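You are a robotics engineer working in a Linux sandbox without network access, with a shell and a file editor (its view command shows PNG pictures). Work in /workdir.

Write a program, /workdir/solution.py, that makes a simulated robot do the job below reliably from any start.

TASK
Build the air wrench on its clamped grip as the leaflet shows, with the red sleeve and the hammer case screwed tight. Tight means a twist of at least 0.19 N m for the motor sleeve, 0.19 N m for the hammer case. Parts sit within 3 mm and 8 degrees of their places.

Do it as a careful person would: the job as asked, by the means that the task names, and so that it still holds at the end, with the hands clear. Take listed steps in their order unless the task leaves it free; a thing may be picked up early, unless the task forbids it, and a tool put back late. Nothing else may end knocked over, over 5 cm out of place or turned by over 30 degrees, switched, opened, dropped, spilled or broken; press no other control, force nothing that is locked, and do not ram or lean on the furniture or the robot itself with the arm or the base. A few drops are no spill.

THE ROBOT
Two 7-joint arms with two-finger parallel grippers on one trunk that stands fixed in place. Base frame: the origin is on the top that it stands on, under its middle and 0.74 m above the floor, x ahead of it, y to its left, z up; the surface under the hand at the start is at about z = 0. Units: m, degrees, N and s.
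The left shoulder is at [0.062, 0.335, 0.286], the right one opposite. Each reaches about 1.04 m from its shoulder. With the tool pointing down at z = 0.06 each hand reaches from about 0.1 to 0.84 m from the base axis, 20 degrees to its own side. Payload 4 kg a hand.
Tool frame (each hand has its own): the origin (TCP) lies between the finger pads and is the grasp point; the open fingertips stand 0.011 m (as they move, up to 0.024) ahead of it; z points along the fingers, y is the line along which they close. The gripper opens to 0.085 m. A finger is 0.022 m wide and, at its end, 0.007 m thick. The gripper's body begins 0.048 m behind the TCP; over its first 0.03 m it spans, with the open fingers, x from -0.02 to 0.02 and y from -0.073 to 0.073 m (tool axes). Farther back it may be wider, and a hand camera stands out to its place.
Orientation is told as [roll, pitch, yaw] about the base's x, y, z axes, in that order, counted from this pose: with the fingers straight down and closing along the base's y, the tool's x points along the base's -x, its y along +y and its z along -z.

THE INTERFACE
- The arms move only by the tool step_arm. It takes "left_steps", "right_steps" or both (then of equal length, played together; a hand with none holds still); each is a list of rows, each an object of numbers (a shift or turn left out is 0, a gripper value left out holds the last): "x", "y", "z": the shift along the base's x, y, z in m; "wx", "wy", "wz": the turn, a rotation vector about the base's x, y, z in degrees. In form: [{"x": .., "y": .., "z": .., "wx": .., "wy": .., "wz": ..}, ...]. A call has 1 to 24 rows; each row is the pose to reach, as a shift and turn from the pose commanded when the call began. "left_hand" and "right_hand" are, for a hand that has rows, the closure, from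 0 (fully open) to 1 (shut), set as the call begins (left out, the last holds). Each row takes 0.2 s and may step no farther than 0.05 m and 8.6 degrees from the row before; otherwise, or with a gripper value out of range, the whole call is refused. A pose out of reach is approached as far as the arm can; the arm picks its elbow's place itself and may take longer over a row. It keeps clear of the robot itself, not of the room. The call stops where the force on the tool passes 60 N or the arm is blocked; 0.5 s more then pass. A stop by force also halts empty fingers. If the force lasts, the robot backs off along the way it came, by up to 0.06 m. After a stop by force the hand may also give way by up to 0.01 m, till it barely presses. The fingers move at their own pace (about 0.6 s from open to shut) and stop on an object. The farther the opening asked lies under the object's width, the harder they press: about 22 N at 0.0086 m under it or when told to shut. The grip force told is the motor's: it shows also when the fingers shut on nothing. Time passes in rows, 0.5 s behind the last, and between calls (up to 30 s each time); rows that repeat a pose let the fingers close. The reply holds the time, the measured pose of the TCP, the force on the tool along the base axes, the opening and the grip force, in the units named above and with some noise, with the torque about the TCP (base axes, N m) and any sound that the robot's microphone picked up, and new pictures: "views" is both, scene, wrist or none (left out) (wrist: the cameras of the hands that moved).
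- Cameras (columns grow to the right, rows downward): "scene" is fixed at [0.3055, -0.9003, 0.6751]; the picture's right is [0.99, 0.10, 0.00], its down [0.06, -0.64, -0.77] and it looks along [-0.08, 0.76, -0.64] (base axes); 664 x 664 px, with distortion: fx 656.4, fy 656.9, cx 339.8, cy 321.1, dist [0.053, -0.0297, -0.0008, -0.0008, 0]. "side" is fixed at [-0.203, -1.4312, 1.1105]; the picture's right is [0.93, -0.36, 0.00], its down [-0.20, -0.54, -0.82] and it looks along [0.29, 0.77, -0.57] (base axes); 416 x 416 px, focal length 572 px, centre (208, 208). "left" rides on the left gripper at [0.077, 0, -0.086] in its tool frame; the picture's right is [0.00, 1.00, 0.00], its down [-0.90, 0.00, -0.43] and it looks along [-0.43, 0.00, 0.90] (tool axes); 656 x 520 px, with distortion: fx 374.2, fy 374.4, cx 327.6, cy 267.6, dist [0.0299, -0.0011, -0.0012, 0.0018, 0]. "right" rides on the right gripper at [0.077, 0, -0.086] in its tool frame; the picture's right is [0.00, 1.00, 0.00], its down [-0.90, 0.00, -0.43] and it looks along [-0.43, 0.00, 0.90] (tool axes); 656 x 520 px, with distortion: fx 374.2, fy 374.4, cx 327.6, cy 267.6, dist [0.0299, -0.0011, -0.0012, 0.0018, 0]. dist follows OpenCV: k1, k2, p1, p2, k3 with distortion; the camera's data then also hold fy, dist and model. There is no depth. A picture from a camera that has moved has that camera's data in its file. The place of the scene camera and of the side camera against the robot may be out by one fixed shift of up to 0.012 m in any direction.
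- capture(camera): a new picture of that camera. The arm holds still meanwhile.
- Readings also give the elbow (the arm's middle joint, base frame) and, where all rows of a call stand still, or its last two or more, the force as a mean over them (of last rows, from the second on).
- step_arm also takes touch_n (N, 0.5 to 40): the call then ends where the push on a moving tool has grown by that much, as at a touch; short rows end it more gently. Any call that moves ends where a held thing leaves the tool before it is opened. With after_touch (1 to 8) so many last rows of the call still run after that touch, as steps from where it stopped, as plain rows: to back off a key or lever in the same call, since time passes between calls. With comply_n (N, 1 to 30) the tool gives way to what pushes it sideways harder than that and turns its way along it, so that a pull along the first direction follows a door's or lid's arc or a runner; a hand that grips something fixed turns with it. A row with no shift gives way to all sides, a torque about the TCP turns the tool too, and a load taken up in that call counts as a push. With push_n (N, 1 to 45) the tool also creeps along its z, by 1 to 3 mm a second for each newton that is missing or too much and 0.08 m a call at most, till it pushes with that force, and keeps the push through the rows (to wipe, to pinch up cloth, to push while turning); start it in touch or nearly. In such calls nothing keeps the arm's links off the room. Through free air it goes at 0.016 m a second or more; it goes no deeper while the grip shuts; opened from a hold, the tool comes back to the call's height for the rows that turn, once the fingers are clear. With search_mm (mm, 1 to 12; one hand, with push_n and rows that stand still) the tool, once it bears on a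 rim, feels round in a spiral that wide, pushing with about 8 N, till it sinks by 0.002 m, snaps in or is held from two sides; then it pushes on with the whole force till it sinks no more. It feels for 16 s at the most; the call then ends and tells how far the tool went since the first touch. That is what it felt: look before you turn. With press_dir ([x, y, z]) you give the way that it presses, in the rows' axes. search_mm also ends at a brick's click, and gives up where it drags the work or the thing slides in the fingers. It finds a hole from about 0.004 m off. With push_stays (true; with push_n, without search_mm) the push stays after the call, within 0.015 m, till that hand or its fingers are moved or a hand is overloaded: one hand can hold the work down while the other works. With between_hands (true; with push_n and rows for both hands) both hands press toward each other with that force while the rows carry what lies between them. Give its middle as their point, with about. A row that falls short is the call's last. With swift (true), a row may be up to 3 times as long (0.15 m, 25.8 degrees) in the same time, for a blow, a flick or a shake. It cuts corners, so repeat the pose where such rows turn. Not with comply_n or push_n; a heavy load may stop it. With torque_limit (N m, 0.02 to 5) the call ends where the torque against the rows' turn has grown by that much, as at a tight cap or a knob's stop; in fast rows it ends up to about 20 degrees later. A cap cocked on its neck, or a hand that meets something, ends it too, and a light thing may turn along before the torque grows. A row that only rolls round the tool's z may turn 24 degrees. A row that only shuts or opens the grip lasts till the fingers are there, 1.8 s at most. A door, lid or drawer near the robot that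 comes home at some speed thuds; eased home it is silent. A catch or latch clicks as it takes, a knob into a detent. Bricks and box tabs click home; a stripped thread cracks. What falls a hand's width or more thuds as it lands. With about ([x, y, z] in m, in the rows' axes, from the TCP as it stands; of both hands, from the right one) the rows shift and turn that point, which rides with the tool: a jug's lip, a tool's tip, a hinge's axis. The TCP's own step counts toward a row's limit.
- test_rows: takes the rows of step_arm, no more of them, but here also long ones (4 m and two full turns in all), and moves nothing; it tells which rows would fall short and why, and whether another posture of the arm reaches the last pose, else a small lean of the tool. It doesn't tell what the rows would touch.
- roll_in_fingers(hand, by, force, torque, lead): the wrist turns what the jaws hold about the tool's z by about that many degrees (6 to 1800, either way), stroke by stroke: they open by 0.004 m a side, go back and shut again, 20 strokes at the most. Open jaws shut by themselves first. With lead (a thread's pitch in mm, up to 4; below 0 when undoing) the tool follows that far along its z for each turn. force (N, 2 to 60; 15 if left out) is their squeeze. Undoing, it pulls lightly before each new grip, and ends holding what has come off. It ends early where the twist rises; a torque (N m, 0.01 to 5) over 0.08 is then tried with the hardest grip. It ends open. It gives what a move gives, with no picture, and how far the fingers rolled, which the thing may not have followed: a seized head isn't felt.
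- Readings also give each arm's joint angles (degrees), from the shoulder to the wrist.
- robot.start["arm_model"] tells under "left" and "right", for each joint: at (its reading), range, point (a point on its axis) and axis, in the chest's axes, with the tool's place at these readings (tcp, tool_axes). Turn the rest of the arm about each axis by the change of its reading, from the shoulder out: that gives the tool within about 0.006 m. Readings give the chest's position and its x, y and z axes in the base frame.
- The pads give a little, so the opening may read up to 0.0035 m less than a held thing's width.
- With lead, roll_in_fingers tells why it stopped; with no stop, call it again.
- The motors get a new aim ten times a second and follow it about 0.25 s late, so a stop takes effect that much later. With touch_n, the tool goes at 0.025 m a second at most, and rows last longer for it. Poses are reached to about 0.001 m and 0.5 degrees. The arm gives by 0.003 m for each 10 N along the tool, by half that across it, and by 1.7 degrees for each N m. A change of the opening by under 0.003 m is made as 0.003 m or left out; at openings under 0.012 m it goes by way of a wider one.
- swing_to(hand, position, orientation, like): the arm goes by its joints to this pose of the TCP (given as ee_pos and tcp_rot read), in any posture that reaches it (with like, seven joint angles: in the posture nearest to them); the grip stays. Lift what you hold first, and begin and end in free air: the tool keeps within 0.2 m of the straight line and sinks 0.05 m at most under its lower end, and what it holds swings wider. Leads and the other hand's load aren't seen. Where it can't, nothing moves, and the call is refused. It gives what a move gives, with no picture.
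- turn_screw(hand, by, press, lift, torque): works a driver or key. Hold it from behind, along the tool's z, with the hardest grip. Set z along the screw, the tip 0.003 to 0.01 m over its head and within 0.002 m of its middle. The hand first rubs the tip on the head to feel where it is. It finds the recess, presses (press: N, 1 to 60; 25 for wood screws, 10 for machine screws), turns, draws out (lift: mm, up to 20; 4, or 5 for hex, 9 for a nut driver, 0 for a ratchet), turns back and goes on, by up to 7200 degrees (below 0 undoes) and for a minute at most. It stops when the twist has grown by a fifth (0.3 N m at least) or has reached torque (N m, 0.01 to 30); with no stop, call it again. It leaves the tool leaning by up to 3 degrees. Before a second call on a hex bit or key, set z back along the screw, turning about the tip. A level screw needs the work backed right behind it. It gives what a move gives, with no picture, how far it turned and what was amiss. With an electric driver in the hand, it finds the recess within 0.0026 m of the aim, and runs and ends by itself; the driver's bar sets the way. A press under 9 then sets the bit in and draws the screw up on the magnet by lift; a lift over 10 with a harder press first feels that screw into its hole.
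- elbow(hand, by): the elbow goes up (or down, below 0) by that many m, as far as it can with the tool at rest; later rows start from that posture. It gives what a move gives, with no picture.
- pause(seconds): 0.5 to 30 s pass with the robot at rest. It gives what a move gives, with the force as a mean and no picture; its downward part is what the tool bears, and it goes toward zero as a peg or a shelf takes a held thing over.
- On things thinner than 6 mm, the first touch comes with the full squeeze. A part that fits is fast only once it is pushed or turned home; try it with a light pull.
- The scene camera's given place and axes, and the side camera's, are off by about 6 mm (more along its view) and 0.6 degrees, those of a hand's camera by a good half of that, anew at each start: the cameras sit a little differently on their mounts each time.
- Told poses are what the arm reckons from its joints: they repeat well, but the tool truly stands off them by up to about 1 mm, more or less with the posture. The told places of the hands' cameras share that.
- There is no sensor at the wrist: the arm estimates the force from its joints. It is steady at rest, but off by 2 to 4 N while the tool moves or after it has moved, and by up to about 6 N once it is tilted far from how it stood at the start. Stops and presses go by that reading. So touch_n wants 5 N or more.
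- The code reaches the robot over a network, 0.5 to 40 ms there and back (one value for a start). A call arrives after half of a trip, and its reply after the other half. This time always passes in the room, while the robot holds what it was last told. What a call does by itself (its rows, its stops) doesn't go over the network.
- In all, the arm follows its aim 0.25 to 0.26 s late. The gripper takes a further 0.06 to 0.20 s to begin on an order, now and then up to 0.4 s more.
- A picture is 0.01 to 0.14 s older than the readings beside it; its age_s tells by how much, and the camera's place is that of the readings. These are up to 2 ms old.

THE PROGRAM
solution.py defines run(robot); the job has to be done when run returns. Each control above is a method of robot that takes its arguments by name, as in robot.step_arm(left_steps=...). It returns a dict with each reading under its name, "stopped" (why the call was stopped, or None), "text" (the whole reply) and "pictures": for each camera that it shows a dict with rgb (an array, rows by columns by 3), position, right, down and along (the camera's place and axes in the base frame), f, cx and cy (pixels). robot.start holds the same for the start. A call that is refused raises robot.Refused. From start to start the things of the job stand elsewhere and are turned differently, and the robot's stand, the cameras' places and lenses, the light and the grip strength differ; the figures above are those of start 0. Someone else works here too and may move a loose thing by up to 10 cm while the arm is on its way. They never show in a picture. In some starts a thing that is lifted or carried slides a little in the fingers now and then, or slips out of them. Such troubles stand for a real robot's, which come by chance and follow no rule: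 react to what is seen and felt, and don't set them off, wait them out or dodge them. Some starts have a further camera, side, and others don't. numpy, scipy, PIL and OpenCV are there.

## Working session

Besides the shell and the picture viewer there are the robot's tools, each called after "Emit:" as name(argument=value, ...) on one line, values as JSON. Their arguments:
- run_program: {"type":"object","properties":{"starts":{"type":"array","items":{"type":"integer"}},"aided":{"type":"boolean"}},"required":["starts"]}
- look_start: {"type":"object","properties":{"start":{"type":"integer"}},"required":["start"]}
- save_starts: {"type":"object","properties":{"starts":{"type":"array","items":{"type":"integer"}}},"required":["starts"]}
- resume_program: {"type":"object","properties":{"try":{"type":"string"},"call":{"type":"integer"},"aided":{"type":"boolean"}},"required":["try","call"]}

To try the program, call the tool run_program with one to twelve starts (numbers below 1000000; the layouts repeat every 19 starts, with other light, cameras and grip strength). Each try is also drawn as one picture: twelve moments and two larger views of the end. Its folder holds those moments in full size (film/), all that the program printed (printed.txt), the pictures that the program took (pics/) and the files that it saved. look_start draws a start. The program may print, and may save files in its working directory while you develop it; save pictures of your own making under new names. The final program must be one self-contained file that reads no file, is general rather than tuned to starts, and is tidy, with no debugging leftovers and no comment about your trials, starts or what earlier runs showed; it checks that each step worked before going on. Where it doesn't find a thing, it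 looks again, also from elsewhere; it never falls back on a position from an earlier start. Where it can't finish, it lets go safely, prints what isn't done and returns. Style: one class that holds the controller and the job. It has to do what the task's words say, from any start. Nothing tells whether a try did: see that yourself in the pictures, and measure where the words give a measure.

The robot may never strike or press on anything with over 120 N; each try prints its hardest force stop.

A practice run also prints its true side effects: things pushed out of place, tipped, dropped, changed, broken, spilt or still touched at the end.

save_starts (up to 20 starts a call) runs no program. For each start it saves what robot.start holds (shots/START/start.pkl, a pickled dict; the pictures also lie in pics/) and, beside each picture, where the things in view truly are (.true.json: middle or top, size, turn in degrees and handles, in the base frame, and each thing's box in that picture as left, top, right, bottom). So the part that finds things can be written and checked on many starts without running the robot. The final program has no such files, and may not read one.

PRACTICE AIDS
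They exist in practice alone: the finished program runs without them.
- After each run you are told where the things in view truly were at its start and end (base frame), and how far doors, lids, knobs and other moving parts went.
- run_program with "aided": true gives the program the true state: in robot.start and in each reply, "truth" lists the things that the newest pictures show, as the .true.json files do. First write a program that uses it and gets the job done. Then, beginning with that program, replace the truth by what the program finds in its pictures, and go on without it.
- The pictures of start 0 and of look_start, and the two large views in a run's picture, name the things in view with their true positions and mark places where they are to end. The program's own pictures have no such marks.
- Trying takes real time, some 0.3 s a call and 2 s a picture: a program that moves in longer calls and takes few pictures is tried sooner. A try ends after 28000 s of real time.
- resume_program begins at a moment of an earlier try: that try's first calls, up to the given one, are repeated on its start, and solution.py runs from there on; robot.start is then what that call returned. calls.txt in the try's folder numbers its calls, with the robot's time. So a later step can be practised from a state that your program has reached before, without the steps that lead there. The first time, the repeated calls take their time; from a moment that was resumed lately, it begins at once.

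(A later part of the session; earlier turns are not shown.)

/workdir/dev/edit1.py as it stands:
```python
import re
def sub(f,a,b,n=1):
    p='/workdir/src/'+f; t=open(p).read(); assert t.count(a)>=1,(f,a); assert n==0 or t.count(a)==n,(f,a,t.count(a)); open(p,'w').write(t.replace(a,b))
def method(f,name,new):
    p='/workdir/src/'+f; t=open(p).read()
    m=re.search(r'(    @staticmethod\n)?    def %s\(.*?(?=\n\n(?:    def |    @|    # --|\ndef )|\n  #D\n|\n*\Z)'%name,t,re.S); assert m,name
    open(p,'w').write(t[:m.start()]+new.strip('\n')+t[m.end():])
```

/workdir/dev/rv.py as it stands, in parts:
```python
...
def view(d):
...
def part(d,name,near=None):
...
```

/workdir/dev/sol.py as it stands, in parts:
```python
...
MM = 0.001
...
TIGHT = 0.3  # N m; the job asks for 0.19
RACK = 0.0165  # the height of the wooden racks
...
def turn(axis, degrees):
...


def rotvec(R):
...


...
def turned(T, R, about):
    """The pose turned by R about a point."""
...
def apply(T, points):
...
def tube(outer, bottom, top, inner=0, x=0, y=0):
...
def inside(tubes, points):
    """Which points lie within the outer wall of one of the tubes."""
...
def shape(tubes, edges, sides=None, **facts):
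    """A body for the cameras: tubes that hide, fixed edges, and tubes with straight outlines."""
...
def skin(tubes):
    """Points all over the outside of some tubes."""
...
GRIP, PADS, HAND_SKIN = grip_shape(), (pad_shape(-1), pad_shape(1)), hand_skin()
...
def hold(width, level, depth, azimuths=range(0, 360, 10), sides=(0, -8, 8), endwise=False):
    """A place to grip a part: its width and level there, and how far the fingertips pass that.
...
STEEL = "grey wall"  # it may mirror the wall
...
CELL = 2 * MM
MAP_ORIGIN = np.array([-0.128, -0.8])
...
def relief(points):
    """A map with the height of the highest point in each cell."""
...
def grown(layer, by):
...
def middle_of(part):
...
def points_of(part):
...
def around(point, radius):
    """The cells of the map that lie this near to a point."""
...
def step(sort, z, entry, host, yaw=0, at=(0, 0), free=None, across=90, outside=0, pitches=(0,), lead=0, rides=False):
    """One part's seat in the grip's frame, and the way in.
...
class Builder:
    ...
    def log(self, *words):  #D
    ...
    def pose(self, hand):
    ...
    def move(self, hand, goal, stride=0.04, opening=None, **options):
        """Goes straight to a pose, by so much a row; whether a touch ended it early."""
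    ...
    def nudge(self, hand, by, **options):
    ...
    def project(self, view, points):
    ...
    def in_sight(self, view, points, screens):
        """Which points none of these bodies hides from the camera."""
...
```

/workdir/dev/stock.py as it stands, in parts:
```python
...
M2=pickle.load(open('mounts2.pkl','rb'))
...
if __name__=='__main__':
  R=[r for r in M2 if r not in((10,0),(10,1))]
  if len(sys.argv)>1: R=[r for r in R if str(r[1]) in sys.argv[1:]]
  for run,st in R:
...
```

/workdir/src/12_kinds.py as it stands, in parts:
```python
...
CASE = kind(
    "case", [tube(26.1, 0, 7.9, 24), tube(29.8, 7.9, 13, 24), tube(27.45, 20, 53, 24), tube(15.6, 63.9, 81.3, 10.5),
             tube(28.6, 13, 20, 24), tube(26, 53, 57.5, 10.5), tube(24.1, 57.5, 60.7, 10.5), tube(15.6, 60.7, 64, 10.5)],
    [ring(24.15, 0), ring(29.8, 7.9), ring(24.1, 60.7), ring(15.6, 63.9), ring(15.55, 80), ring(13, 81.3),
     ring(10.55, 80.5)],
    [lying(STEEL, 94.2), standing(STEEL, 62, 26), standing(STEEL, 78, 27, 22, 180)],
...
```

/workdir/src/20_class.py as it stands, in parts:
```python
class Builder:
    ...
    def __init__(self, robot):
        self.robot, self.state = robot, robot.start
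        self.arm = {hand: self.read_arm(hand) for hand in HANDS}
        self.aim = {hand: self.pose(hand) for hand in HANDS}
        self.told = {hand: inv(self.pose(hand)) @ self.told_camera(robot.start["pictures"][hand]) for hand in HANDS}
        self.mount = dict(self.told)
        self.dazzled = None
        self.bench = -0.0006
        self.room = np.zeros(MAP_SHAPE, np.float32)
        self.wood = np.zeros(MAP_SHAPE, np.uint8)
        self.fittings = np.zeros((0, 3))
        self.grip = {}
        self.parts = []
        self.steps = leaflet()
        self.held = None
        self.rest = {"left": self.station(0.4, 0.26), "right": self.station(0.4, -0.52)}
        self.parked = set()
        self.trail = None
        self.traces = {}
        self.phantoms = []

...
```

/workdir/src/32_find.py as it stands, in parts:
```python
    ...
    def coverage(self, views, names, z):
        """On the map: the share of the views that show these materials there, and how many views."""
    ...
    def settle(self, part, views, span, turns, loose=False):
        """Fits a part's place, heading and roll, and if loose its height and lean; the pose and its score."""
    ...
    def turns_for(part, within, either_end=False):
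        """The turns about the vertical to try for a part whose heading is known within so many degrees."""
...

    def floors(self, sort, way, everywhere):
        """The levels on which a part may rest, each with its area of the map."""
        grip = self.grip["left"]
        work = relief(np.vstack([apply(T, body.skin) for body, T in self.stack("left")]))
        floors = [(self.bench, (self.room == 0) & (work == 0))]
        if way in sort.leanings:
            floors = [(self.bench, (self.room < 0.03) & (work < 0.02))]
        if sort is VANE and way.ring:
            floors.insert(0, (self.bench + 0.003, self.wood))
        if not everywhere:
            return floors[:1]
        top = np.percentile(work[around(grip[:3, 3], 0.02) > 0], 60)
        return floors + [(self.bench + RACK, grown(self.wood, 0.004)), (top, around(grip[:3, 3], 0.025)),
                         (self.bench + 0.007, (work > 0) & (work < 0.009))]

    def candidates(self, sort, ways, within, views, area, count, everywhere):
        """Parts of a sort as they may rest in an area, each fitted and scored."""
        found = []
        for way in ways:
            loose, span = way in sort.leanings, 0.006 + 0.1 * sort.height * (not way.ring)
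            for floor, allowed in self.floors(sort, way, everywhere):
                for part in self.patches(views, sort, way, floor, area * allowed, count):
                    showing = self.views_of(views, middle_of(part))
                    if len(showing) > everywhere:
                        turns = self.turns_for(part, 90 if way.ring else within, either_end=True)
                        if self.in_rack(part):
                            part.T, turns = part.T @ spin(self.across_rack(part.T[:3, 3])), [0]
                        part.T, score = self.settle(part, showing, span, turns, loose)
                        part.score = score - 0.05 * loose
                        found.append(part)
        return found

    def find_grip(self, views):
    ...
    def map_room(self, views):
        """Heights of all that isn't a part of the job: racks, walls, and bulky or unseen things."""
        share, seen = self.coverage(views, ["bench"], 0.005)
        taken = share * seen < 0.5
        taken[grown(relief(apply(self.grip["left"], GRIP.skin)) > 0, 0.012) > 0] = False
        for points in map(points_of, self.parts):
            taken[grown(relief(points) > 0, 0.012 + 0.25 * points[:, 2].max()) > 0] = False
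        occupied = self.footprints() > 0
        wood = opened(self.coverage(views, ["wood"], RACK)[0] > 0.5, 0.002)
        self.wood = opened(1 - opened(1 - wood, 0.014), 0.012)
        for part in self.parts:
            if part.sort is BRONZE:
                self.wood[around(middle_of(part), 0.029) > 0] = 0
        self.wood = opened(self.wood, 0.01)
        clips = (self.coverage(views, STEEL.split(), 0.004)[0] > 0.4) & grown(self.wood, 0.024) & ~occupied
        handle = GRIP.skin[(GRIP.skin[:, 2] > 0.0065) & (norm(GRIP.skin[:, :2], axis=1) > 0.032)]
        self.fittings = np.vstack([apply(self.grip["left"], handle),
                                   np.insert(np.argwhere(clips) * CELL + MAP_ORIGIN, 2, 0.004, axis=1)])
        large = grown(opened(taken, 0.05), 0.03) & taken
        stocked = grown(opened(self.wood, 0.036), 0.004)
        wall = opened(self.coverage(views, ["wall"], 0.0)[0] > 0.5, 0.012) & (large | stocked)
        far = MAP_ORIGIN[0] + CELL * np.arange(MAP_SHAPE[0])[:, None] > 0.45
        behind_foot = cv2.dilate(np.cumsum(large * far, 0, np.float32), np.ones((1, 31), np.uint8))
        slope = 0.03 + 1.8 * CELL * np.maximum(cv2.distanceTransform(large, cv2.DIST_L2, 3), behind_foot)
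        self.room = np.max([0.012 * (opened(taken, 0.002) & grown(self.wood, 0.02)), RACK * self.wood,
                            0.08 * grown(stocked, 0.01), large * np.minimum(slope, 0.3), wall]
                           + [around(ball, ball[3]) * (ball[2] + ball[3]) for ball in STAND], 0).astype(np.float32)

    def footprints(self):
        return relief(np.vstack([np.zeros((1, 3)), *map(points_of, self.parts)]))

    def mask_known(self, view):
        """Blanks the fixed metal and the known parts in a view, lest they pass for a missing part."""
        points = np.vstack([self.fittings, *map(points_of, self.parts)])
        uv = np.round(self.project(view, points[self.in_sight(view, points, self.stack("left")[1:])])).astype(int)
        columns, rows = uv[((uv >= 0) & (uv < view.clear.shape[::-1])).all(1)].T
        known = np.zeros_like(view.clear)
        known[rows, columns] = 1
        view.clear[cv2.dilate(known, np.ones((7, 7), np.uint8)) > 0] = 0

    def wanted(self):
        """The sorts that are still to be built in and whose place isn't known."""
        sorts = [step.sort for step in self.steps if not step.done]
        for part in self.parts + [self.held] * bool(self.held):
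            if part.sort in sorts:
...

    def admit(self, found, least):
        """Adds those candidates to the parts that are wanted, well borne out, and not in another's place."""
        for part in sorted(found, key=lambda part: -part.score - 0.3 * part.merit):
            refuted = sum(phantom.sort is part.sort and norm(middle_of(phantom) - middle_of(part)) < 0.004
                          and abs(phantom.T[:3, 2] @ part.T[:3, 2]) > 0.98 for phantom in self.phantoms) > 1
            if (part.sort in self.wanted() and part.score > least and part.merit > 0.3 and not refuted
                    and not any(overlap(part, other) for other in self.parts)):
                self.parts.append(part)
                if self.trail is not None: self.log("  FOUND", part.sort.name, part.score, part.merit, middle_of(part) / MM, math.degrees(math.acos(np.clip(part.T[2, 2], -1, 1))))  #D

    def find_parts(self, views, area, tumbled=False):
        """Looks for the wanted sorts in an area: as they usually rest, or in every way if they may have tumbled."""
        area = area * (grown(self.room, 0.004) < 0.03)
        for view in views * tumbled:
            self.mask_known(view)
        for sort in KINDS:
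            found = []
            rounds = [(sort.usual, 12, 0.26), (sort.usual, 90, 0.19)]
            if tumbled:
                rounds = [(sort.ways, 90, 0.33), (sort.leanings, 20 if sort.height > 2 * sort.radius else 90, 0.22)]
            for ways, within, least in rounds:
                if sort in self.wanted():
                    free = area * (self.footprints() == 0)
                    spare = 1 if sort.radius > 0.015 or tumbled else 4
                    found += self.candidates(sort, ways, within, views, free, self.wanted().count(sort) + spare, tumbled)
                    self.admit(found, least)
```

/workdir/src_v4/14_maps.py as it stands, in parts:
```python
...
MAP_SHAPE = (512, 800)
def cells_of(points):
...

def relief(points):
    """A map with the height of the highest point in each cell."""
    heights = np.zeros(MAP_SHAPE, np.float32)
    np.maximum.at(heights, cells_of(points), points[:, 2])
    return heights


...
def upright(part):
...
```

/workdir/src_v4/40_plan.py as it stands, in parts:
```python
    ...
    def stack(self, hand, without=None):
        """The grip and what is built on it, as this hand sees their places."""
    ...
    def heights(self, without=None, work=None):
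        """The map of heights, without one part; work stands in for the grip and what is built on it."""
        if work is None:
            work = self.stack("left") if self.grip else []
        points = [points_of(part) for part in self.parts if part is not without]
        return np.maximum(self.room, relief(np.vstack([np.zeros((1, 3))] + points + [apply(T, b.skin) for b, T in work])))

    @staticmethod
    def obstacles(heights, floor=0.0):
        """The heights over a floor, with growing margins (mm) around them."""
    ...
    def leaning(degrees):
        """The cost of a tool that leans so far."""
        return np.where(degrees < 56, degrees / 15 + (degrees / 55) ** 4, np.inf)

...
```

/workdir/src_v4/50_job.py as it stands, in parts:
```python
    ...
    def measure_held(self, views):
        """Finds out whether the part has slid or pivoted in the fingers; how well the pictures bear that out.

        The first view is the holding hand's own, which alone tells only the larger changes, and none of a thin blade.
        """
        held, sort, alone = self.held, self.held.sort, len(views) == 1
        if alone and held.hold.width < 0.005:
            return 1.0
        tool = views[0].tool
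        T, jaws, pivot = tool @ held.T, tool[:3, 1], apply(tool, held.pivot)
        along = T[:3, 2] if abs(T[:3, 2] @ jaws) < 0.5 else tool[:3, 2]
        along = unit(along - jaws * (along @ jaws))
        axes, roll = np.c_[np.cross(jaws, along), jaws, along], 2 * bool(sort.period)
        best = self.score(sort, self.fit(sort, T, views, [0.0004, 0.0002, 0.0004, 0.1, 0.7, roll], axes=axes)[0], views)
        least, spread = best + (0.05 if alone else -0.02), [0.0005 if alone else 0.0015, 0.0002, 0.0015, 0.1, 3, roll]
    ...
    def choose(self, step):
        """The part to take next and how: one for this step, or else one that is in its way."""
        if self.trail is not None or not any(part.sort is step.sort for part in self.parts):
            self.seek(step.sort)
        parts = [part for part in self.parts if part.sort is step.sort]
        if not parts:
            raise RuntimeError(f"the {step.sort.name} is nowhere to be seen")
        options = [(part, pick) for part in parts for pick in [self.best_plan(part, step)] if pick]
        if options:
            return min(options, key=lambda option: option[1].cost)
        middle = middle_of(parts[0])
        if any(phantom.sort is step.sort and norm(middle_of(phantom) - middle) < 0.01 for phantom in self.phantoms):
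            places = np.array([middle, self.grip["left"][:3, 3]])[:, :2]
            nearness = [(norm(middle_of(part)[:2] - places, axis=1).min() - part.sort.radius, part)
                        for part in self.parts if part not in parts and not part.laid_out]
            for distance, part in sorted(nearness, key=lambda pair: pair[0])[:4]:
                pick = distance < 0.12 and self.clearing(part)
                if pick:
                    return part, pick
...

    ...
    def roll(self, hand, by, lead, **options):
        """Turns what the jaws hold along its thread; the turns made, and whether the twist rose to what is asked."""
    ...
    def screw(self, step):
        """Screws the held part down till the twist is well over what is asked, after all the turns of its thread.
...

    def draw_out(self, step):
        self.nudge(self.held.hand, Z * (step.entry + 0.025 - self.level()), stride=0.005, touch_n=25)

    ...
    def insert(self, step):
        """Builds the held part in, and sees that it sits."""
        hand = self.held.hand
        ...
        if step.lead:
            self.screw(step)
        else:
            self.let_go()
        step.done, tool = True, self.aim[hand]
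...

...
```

```bash
cd /workdir/dev; cat > e1.py <<'E'
from edit1 import *
sub('20_class.py','self.fittings = np.zeros((0, 3))','self.clips = np.zeros((0, 3))')
sub('32_find.py','''        clips = (self.coverage(views, STEEL.split(), 0.004)[0] > 0.4) & grown(self.wood, 0.024) & ~occupied
        handle = GRIP.skin[(GRIP.skin[:, 2] > 0.0065) & (norm(GRIP.skin[:, :2], axis=1) > 0.032)]
        self.fittings = np.vstack([apply(self.grip["left"], handle),
                                   np.insert(np.argwhere(clips) * CELL + MAP_ORIGIN, 2, 0.004, axis=1)])
''','''        steel = (self.coverage(views, STEEL.split(), 0.004)[0] > 0.4) & (self.footprints() == 0)
        self.clips = np.insert(np.argwhere(steel & grown(self.wood, 0.024)) * CELL + MAP_ORIGIN, 2, 0.004, axis=1)
''')
sub('32_find.py','''        occupied = self.footprints() > 0
''','')
method('32_find.py','mask_known','''
    def mask_known(self, view):
        """Blanks the racks' clips, the known parts and the work but for its top, lest they pass for a missing part."""
        work, top = self.work()
        off_axis = norm((work - self.grip["left"][:3, 3])[:, :2], axis=1) > 0.032
        flank = (work[:, 2] > 0.008) & (off_axis | (work[:, 2] < top - 0.004))
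        points = np.vstack([self.clips, work[flank], *map(points_of, self.parts)])[::2]
        uv = np.round(self.project(view, points[self.in_sight(view, points, self.stack("left"))])).astype(int)
        columns, rows = uv[((uv >= 0) & (uv < view.clear.shape[::-1])).all(1)].T
        known = np.zeros_like(view.clear)
        known[rows, columns] = 1
        view.clear[cv2.dilate(known, np.ones((7, 7), np.uint8)) > 0] = 0
''')
sub('32_find.py','''    def floors(self, sort, way, everywhere):
        """The levels on which a part may rest, each with its area of the map."""
        grip = self.grip["left"]
        work = relief(np.vstack([apply(T, body.skin) for body, T in self.stack("left")]))
''','''    def work(self):
        """Points all over the grip and what is built on it, and the level of its top."""
        points = np.vstack([apply(T, body.skin) for body, T in self.stack("left")])
        return points, np.percentile(relief(points)[around(self.grip["left"][:3, 3], 0.02) > 0], 60)

    def floors(self, sort, way, everywhere):
        """The levels on which a part may rest, each with its area of the map."""
        points, top = self.work()
        work = relief(points)
''')
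sub('32_find.py','''        top = np.percentile(work[around(grip[:3, 3], 0.02) > 0], 60)
        return floors + [(self.bench + RACK, grown(self.wood, 0.004)), (top, around(grip[:3, 3], 0.025)),
''','''        return floors + [(self.bench + RACK, grown(self.wood, 0.004)), (top, around(self.grip["left"][:3, 3], 0.025)),
''')
sub('32_find.py','''                        found.append(part)
        return found
''','''                        if floor > 0.03 or not self.in_work(part):
                            found.append(part)
        return found

    def in_work(self, part):
        """Whether much of a part would lie within the grip or what is built on it."""
        points = points_of(part)[::5]
        return np.any([inside(body.tubes, apply(inv(T), points)) for body, T in self.stack("left")], 0).mean() > 0.25
''')
sub('32_find.py','''            refuted = sum(phantom.sort is part.sort and norm(middle_of(phantom) - middle_of(part)) < 0.004
                          and abs(phantom.T[:3, 2] @ part.T[:3, 2]) > 0.98 for phantom in self.phantoms) > 1
''','''            refuted = sum(1 + (abs(phantom.T[:3, 2] @ part.T[:3, 2]) > 0.98) for phantom in self.phantoms_at(part)) > 3
''')
sub('32_find.py','''    def admit(self''','''    def phantoms_at(self, part):
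        """The parts of this sort that were struck off at about this place."""
        return [other for other in self.phantoms
                if other.sort is part.sort and norm(middle_of(other) - middle_of(part)) < 0.01]

    def admit(self''')
sub('50_job.py','''        if not parts:
            raise RuntimeError(f"the {step.sort.name} is nowhere to be seen")
''','''        if not parts:
            doubted, self.phantoms = any(phantom.sort is step.sort for phantom in self.phantoms[1:]), []
            raise (InterruptedError if doubted else RuntimeError)(f"the {step.sort.name} is nowhere to be seen")
''')
sub('50_job.py','''        middle = middle_of(parts[0])
        if any(phantom.sort is step.sort and norm(middle_of(phantom) - middle) < 0.01 for phantom in self.phantoms):
            places = np.array([middle, self.grip["left"][:3, 3]])[:, :2]
''','''        if self.phantoms_at(parts[0]):
            places = np.array([middle_of(parts[0]), self.grip["left"][:3, 3]])[:, :2]
''')
sub('50_job.py','''        The first view is the holding hand's own, which alone tells only the larger changes, and none of a thin blade.''','''        The first view is the holding hand's own, which alone tells only the larger changes, and none of a slim part.''')
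sub('50_job.py','if alone and held.hold.width < 0.005:','if alone and sort.radius < 0.0085:')
sub('40_plan.py','degrees < 56','degrees < 58')
E
python3 e1.py; python3 build.py; (python3 seek2.py 16 3002:600:1500 3009 > o1.txt 2>&1 &  python3 seek2.py 16 3003:0:1100 3007 3008 3010 3011 3012 > o2.txt 2>&1; wait); cat o1.txt o2.txt
```

```text
3002 t690 n75 17s ['cage'] gone0
3002 t705 n78 16s ['cage'] gone0
3002 t752 n81 4s ['cage'] gone0 | cage [ 301 -336   21] t0 s0.49 m0.82 err 2 t0
3002 t898 n95 11s ['pin'] gone0 | pin [264  43   3] t90 s0.30 m0.87 err 2 t90
3002 t969 n101 11s ['pin'] gone0 | pin [310 -12   3] t90 s0.24 m0.72 err 4 t90
3002 t1010 n105 11s ['pin'] gone0 | pin [307  -8   3] t90 s0.27 m0.82 err 1 t90
3002 t1145 n119 11s ['spring'] gone0
3002 t1193 n123 11s ['spring'] gone0
3002 t1244 n127 11s ['spring'] gone0
3002 t1291 n131 11s ['spring'] gone0
3002 t1324 n134 11s ['spring'] gone0 | sprin [ 304 -123  162] t0 s0.23 m0.54
3002 t1373 n138 11s ['spring'] gone0
3002 t1417 n142 11s ['spring'] gone0
3002 t1454 n146 12s ['spring'] gone0
3002 t1498 n150 12s ['spring'] gone0
3009 t249 n34 4s ['vane'] gone0 | vane [368 192  22] t0 s0.38 m0.55 err 1 t0
3009 t509 n61 2s ['vane'] gone0 | vane [369 192  22] t0 s0.44 m0.75 err 1 t0
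3003 t637 n76 11s ['pin'] gone0
3003 t684 n80 10s ['pin'] gone0
3003 t711 n83 11s ['pin'] gone0
3003 t758 n87 10s ['pin'] gone0
3003 t799 n91 10s ['pin'] gone0
3003 t832 n95 10s ['pin'] gone0
3003 t873 n99 11s ['pin'] gone0
3003 t912 n103 11s ['pin'] gone0
3003 t954 n107 11s ['pin'] gone0
3003 t992 n111 11s ['pin'] gone0
3003 t1044 n116 11s ['pin'] gone0 | pin [531 180   3] t90 s0.23 m0.52 err 416 t0
3003 t1082 n120 11s ['pin'] gone0 | pin [429 -91  21] t0 s0.24 m0.41 err 178 t0
3007 t826 n94 4s ['anvil'] gone0 | anvil [ 234 -352   12] t84 s0.47 m0.64
3008 t290 n42 4s ['vane'] gone0 | vane [412  78  22] t0 s0.41 m0.59 err 1 t0
3010 t200 n28 3s ['cylinder'] gone0 | cylin [184 112  19] t0 s0.40 m0.86 err 1 t0
3011 t145 n18 2s ['bearing'] gone0 | beari [440 112   4] t0 s0.43 m0.90 err 1 t0
3012 t623 n71 3s ['sleeve'] gone0 | sleev [474 225  40] t0 s0.45 m0.46
```

```bash
cd /workdir/dev; cat > e1.py <<'E'
from edit1 import *
sub('50_job.py','in self.phantoms[1:]), []','in self.phantoms), []')
E
python3 e1.py; python3 build.py; (timeout 560 python3 seektest.py 1009 1011 3 > o1.txt 2>&1 &  timeout 560 python3 seektest.py 1012 1013 1014 > o2.txt 2>&1; wait); cat o1.txt o2.txt | cut -c1-190
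```

```text
1009 t356 n42 11s | bearing [318 361  14.] t90 -> [-0.  0. -1.] t90 s0.32 m0.76
1009 t491 n58 24s | vane [336 219  15.] t124 -> [-0.  0. -1.] t55 s0.31 m0.72 r0.8
1011 t356 n44 4s | vane [307  76   2.] t90 -> [-1.  0. -1.] t90 s0.44 m0.72 r0.0
1011 t567 n71 5s | vane [311 284   2.] t90 -> [-0. -0. -1.] t90 s0.42 m0.75 r0.0
1011 t636 n77 4s | vane [223 109   2.] t90 -> [-0. -0. -1.] t90 s0.45 m0.72 r0.0
3 t673 n73 2s | pin [ 495 -263    4.] t90 -> [-0. -0. -1.] t90 s0.43 m0.86
3 t735 n81 3s | pin [ 494 -268    4.] t90 -> [ 0. -0. -1.] t90 s0.43 m0.85
3 t810 n88 8s | pin [243 250   4.] t90 -> [ 1. -0. -1.] t90 s0.26 m0.78
1012 t215 n28 27s | rotor [319 -54  28.] t66 -> [ 0. -0. -6.] t76 s0.26 m0.65
1012 t549 n57 28s | vane [307 213  23.] t6 -> [  1. -18.  -6.] t90 s0.30 m0.86 r0.0 | vane [310 193  22.] t71 -> [-2.  2. -5.] t90 s0.30 m0.86 r0.0
1012 t833 n84 8s | vane [261  87   2.] t90 -> [-1. -1. -1.] t90 s0.49 m0.76 r0.0 | vane [315 187  18.] t90 -> [-0.  0. -1.] t90 s0.37 m0.92 r0.0
1012 t852 n87 6s | vane [315 187  18.] t90 -> [ -55. -101.  -17.] t90 s0.49 m0.78 r0.0
1012 t934 n90 6s | vane [261  87   2.] t90 -> [-1. -1. -1.] t90 s0.47 m0.76 r0.0 | vane [315 187  18.] t90 -> [-1.  0. -1.] t90 s0.40 m0.92 r0.0
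1012 t955 n93 6s | vane [315 187  18.] t90 -> [ -55. -101.  -17.] t90 s0.48 m0.79 r0.0
1012 t1077 n100 7s | vane [ 291 -169    2.] t90 -> [ 0.  1. -1.] t90 s0.52 m0.76 r0.0
1012 t1147 n106 5s | vane [405 264   2.] t90 -> [ 0.  0. -1.] t90 s0.49 m0.75 r0.0 | vane [315 187  18.] t90 -> [-0.  0. -1.] t90 s0.46 m0.92 r0.0
1012 t1245 n116 4s | vane [315 187  18.] t90 -> [ 0.  0. -1.] t90 s0.46 m0.92 r0.0
1014 t366 n42 4s | vane [421 223   2.] t90 -> [-1.  1. -1.] t90 s0.46 m0.79 r0.0
1014 t443 n50 5s | vane [367 221  18.] t90 -> [ 2. -1. -1.] t90 s0.40 m0.87 r0.0 | vane [421 223   2.] t90 -> [ 1. -1. -1.] t90 s0.46 m0.76 r0.0
1014 t582 n67 18s | vane [377 184  21.] t90 -> [ 2. -3. -7.] t54 s0.25 m0.84 r0.8 | vane [421 223   2.] t90 -> [ 1. -0. -1.] t90 s0.47 m0.77 r0.0
1014 t632 n71 6s | vane [376 181  21.] t90 -> [-1.  1.  0.] t90 s0.35 m0.82 r1.0 | vane [421 223   2.] t90 -> [-1.  1. -1.] t90 s0.45 m0.79 r0.0
1014 t726 n78 7s | vane [379 185  21.] t90 -> [-0.  0.  0.] t90 s0.36 m0.77 r1.0 | vane [421 223   2.] t90 -> [-1.  1. -1.] t90 s0.46 m0.79 r0.0
1014 t785 n82 7s | vane [380 193  21.] t90 -> [-1.  1.  0.] t90 s0.37 m0.75 r1.0 | vane [421 223   2.] t90 -> [-1.  1. -1.] t90 s0.45 m0.79 r0.0
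1014 t840 n86 7s | vane [380 195  21.] t90 -> [ 1. -1.  0.] t90 s0.37 m0.76 r1.0 | vane [421 223   2.] t90 -> [ 1. -1. -1.] t90 s0.46 m0.78 r0.0
1014 t927 n94 7s | vane [380 196  21.] t90 -> [ 1. -0.  0.] t90 s0.38 m0.73 r1.0 | vane [421 223   2.] t90 -> [ 1. -1. -1.] t90 s0.46 m0.77 r0.0
1014 t985 n99 8s | vane [380 199  21.] t90 -> [-1.  1.  0.] t90 s0.37 m0.75 r1.0 | vane [421 223   2.] t90 -> [-1.  1. -1.] t90 s0.46 m0.79 r0.0
```

```bash
cd /workdir/dev; python3 - <<'E'
s=open('stock.py').read()
s=s.replace("R=[r for r in M2 if r not in((10,0),(10,1))]","R=[r for r in M2 if r not in((10,0),(10,1))]+[(16,s) for s in range(3002,3014)]")
s=s.replace("if len(sys.argv)>1: R=[r for r in R if str(r[1]) in sys.argv[1:]]","if sys.argv[1:] in(['a'],['b']): R=R[sys.argv[1]=='b'::2]\n  elif len(sys.argv)>1: R=[r for r in R if str(r[1]) in sys.argv[1:]]")
open('stock.py','w').write(s)
E
(timeout 570 python3 stock.py a > o1.txt 2>&1 &  timeout 570 python3 stock.py b > o2.txt 2>&1; wait); cat o1.txt o2.txt | cut -c1-190
```

```text
11 0 6s miss []
11 3 6s miss []
11 13 6s miss []
11 15 6s miss []
11 17 5s miss []
13 1009 6s miss []
13 1012 7s miss []
13 1014 6s miss []
13 0 6s miss []
13 12 7s miss [] slee?22 | vane 29/64 d5 y1
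13 15 6s miss []
13 18 6s miss [] | vane 23/67 d4 y0
16 3003 6s miss []
16 3005 5s miss []
16 3007 7s miss [] | bear 38/89 d4 y0 | vane 23/72 d2 y1 | vane 23/62 d3 y1 | vane 19/64 d3 y1 spri?29
16 3009 6s miss []
16 3011 6s miss []
16 3013 5s miss []
11 1 6s miss []
11 12 8s miss [] slee?22
11 14 6s miss []
11 16 6s miss []
11 18 6s miss [] | vane 25/55 d4 y-0
13 1011 6s miss []
13 1013 6s miss ['bearing', 'vane', 'vane', 'vane', 'vane', 'vane', 'vane', 'bearing']
10 8 6s miss []
13 3 6s miss []
13 14 6s miss []
13 16 6s miss []
16 3002 6s miss []
16 3004 6s miss []
16 3006 6s miss []
16 3008 6s miss []
16 3010 6s miss []
16 3012 5s miss []
```

```bash
cd /workdir/dev; cat build.py; python3 build.py final >/dev/null; awk 'length>120 {print FILENAME": "FNR": "length}' ../solution.py; wc -l ../solution.py; python3 -m pyflakes ../solution.py 2>&1 | head; python3 build.py run; grep -n "fingers rolled\|torque asked" -r ../runs/016_start3005/log.txt; tail -5 ../runs/016_start3005/calls.txt | cut -c1-300; grep -n roll_in ../runs/016_start3005/calls.txt | cut -c1-300
```

```text
import glob,re,sys
def text(): return ''.join(open(f).read() for f in sorted(glob.glob('/workdir/src/*.py')))
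t=text()
open('/workdir/dev/sol.py','w').write(t)
if 'final' in sys.argv:
    t=''.join(l for l in t.splitlines(True) if not l.rstrip().endswith('#D'))
    open('/workdir/solution.py','w').write(t)
elif 'run' in sys.argv:
    open('/workdir/solution.py','w').write(t)
../solution.py: 398: 121
../solution.py: 1178: 121
../solution.py: 1194: 122
../solution.py: 1213: 123
../solution.py: 1219: 121
../solution.py: 1375: 123
../solution.py: 1519: 121
../solution.py: 1656: 130
../solution.py: 1938: 121
1946 ../solution.py
python3.13: No module named pyflakes
278:578   screw 105.50 the twist at the wrist rose to the torque asked for 119.00 []
441:996   screw 166.70 the twist at the wrist rose to the torque asked for 322.00 []
511 955.4 s roll_in_fingers
512 995.7 s roll_in_fingers
513 997.8 s step_arm
514 998.5 s step_arm
515 1007.5 s swing_to
316:316 553.1 s roll_in_fingers
317:317 578.3 s roll_in_fingers
511:511 955.4 s roll_in_fingers
512:512 995.7 s roll_in_fingers
```

```bash
cd /workdir/dev; grep -n -E '^.{121,}$' ../src/*.py | grep -v '#D$'; python3 - <<'E'
import ast,collections
src=''.join(l for l in open('sol.py') if not l.rstrip().endswith('#D'))
t=ast.parse(src)
for f in ast.walk(t):
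    if isinstance(f,ast.FunctionDef):
        st={n.id for n in ast.walk(f) if isinstance(n,ast.Name) and isinstance(n.ctx,ast.Store)}|{a.arg for a in f.args.args}
        ld={n.id for n in ast.walk(f) if isinstance(n,ast.Name) and isinstance(n.ctx,ast.Load)}
        u=st-ld-{'_'}
        if u: print(f.name,u)
import re
for f in ast.walk(t):
    if isinstance(f,ast.FunctionDef) and len(re.findall(r'\b'+f.name+r'\b',src))<2: print('unused',f.name)
for a in set(re.findall(r'self\.(\w+)',src)):
    if len(re.findall(r'\b'+a+r'\b',src))<2: print('attr',a)
E
```

```text
../src/12_kinds.py:126:             tube(28.6, 13, 20, 24), tube(26, 53, 57.5, 10.5), tube(24.1, 57.5, 60.7, 10.5), tube(15.6, 60.7, 64, 10.5)],
../src/32_find.py:251:                    found += self.candidates(sort, ways, within, views, free, self.wanted().count(sort) + spare, tumbled)
../src/40_plan.py:14:        return np.maximum(self.room, relief(np.vstack([np.zeros((1, 3))] + points + [apply(T, b.skin) for b, T in work])))
../src/40_plan.py:33:        for points, penalties in ((fingers, {0: np.inf, 2: 3, 5: 1.5, 10: 0.4}), (HAND_SKIN, {5: np.inf, 10: 2, 18: 0.7})):
../src/40_plan.py:39:                least = np.where((under > 0) | (points is HAND_SKIN), under + 0.6 * margin * MM, obstacles.floor - 0.001)
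../src/40_plan.py:195:        return record(bench=self.obstacles(heights, points_of(part)[:, 2].min()), open=self.obstacles(heights, self.bench),
../src/50_job.py:126:                T, merit = self.settle(part, views, span, self.turns_for(part, within if upright(part) else within % 90))
../src/50_job.py:285:                picks = self.picks(part, self.obstacles(self.heights(part, work), self.bench), part.sort.holds[:1], np.zeros_like)
../src/50_job.py:579:            print(f"Gave up: {reason}. Not built in:", ", ".join(step.sort.name for step in self.steps if not step.done))
unused run
unused __init__
```

```bash
cd /workdir/dev; cat > e1.py <<'E'
from edit1 import *
sub('12_kinds.py','''    "case", [tube(26.1, 0, 7.9, 24), tube(29.8, 7.9, 13, 24), tube(27.45, 20, 53, 24), tube(15.6, 63.9, 81.3, 10.5),
             tube(28.6, 13, 20, 24), tube(26, 53, 57.5, 10.5), tube(24.1, 57.5, 60.7, 10.5), tube(15.6, 60.7, 64, 10.5)],
''','''    "case",
    [tube(26.1, 0, 7.9, 24), tube(29.8, 7.9, 13, 24), tube(27.45, 20, 53, 24), tube(15.6, 63.9, 81.3, 10.5),
     tube(28.6, 13, 20, 24), tube(26, 53, 57.5, 10.5), tube(24.1, 57.5, 60.7, 10.5), tube(15.6, 60.7, 64, 10.5)],
''')
sub('32_find.py','''                    spare = 1 if sort.radius > 0.015 or tumbled else 4
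                    found += self.candidates(sort, ways, within, views, free, self.wanted().count(sort) + spare, tumbled)
''','''                    count = self.wanted().count(sort) + (1 if sort.radius > 0.015 or tumbled else 4)
                    found += self.candidates(sort, ways, within, views, free, count, tumbled)
''')
sub('40_plan.py','''        points = [points_of(part) for part in self.parts if part is not without]
        return np.maximum(self.room, relief(np.vstack([np.zeros((1, 3))] + points + [apply(T, b.skin) for b, T in work])))
''','''        bodies = work + [(part.sort, part.T) for part in self.parts if part is not without]
        return np.maximum(self.room, relief(*(apply(T, body.skin) for body, T in bodies)))
''')
sub('14_maps.py','''def relief(points):
    """A map with the height of the highest point in each cell."""
    heights = np.zeros(MAP_SHAPE, np.float32)
    np.maximum.at(heights, cells_of(points), points[:, 2])
''','''def relief(*clouds):
    """A map with the height of the highest point in each cell."""
    heights = np.zeros(MAP_SHAPE, np.float32)
    for points in clouds:
        np.maximum.at(heights, cells_of(points), points[:, 2])
''')
sub('32_find.py','''    def footprints(self):
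        return relief(np.vstack([np.zeros((1, 3)), *map(points_of, self.parts)]))

''','')
sub('32_find.py','(self.footprints() == 0)','(relief(*map(points_of, self.parts)) == 0)',2)
sub('40_plan.py','''        for points, penalties in ((fingers, {0: np.inf, 2: 3, 5: 1.5, 10: 0.4}), (HAND_SKIN, {5: np.inf, 10: 2, 18: 0.7})):
''','''        for points, penalties in ((fingers, {0: np.inf, 2: 3, 5: 1.5, 10: 0.4}),
                                  (HAND_SKIN, {5: np.inf, 10: 2, 18: 0.7})):
''')
sub('40_plan.py','''                least = np.where((under > 0) | (points is HAND_SKIN), under + 0.6 * margin * MM, obstacles.floor - 0.001)
''','''                least = np.where((under > 0) | (points is HAND_SKIN), under + 0.6 * margin * MM, obstacles.floor - MM)
''')
sub('40_plan.py','''points_of(part)[:, 2].min()), open=self.obstacles(heights, self.bench),
''','''points_of(part)[:, 2].min()),
                      open=self.obstacles(heights, self.bench),
''')
sub('50_job.py','''                T, merit = self.settle(part, views, span, self.turns_for(part, within if upright(part) else within % 90))
''','''                turns = self.turns_for(part, within if upright(part) else within % 90)
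                T, merit = self.settle(part, views, span, turns)
''')
sub('50_job.py','''                picks = self.picks(part, self.obstacles(self.heights(part, work), self.bench), part.sort.holds[:1], np.zeros_like)
''','''                obstacles = self.obstacles(self.heights(part, work), self.bench)
                picks = self.picks(part, obstacles, part.sort.holds[:1], np.zeros_like)
''')
sub('50_job.py','''            print(f"Gave up: {reason}. Not built in:", ", ".join(step.sort.name for step in self.steps if not step.done))
''','''            left = ", ".join(step.sort.name for step in self.steps if not step.done)
            print(f"Gave up: {reason}. Not built in: {left}.")
''')
sub('50_job.py','''            self.screw(step)
''','''            self.screw(step)
            self.twist_test(hand, step)  #D
''')
sub('50_job.py','''    def draw_out(self''','''    def twist_test(self, hand, step):  #D
        import os  #D
        if not os.getcwd().endswith("900001"): return  #D
        self.nudge(hand, 0, opening=0); A = self.aim[hand]; axis = self.grip[hand][:3, 3]  #D
        for k in (0, 0, 0.3, 0.6, 0.9, 1.2, 1.6, 2, 3, 4, 6, 9, 12):  #D
            self.move(hand, turned(A, turn(Z, k), A[:3, 3])); r = self.robot.pause(seconds=0.6); self.state = {**self.state, **r}  #D
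            self.log("  TWIST", step.sort.name, k, "%.2f" % rotvec(self.pose(hand)[:3, :3] @ A[:3, :3].T)[2], self.state[hand + "_wrist_torque"])  #D
        self.roll(hand, 90, step.lead, torque=TIGHT)  #D
  #D
    def draw_out(self''')
E
python3 e1.py; python3 build.py run; timeout 550 python3 dry.py 0 2>&1 | tail -5
```

```text
Trying again: the thread doesn't take the sleeve
Trying again: the thread doesn't take the sleeve
0 True 97 looks 12s ["MISHAP the thread doesn'", "MISHAP the thread doesn'", '  watch 6.26455869548744']
[3, 3, 3, 3, 3]
```

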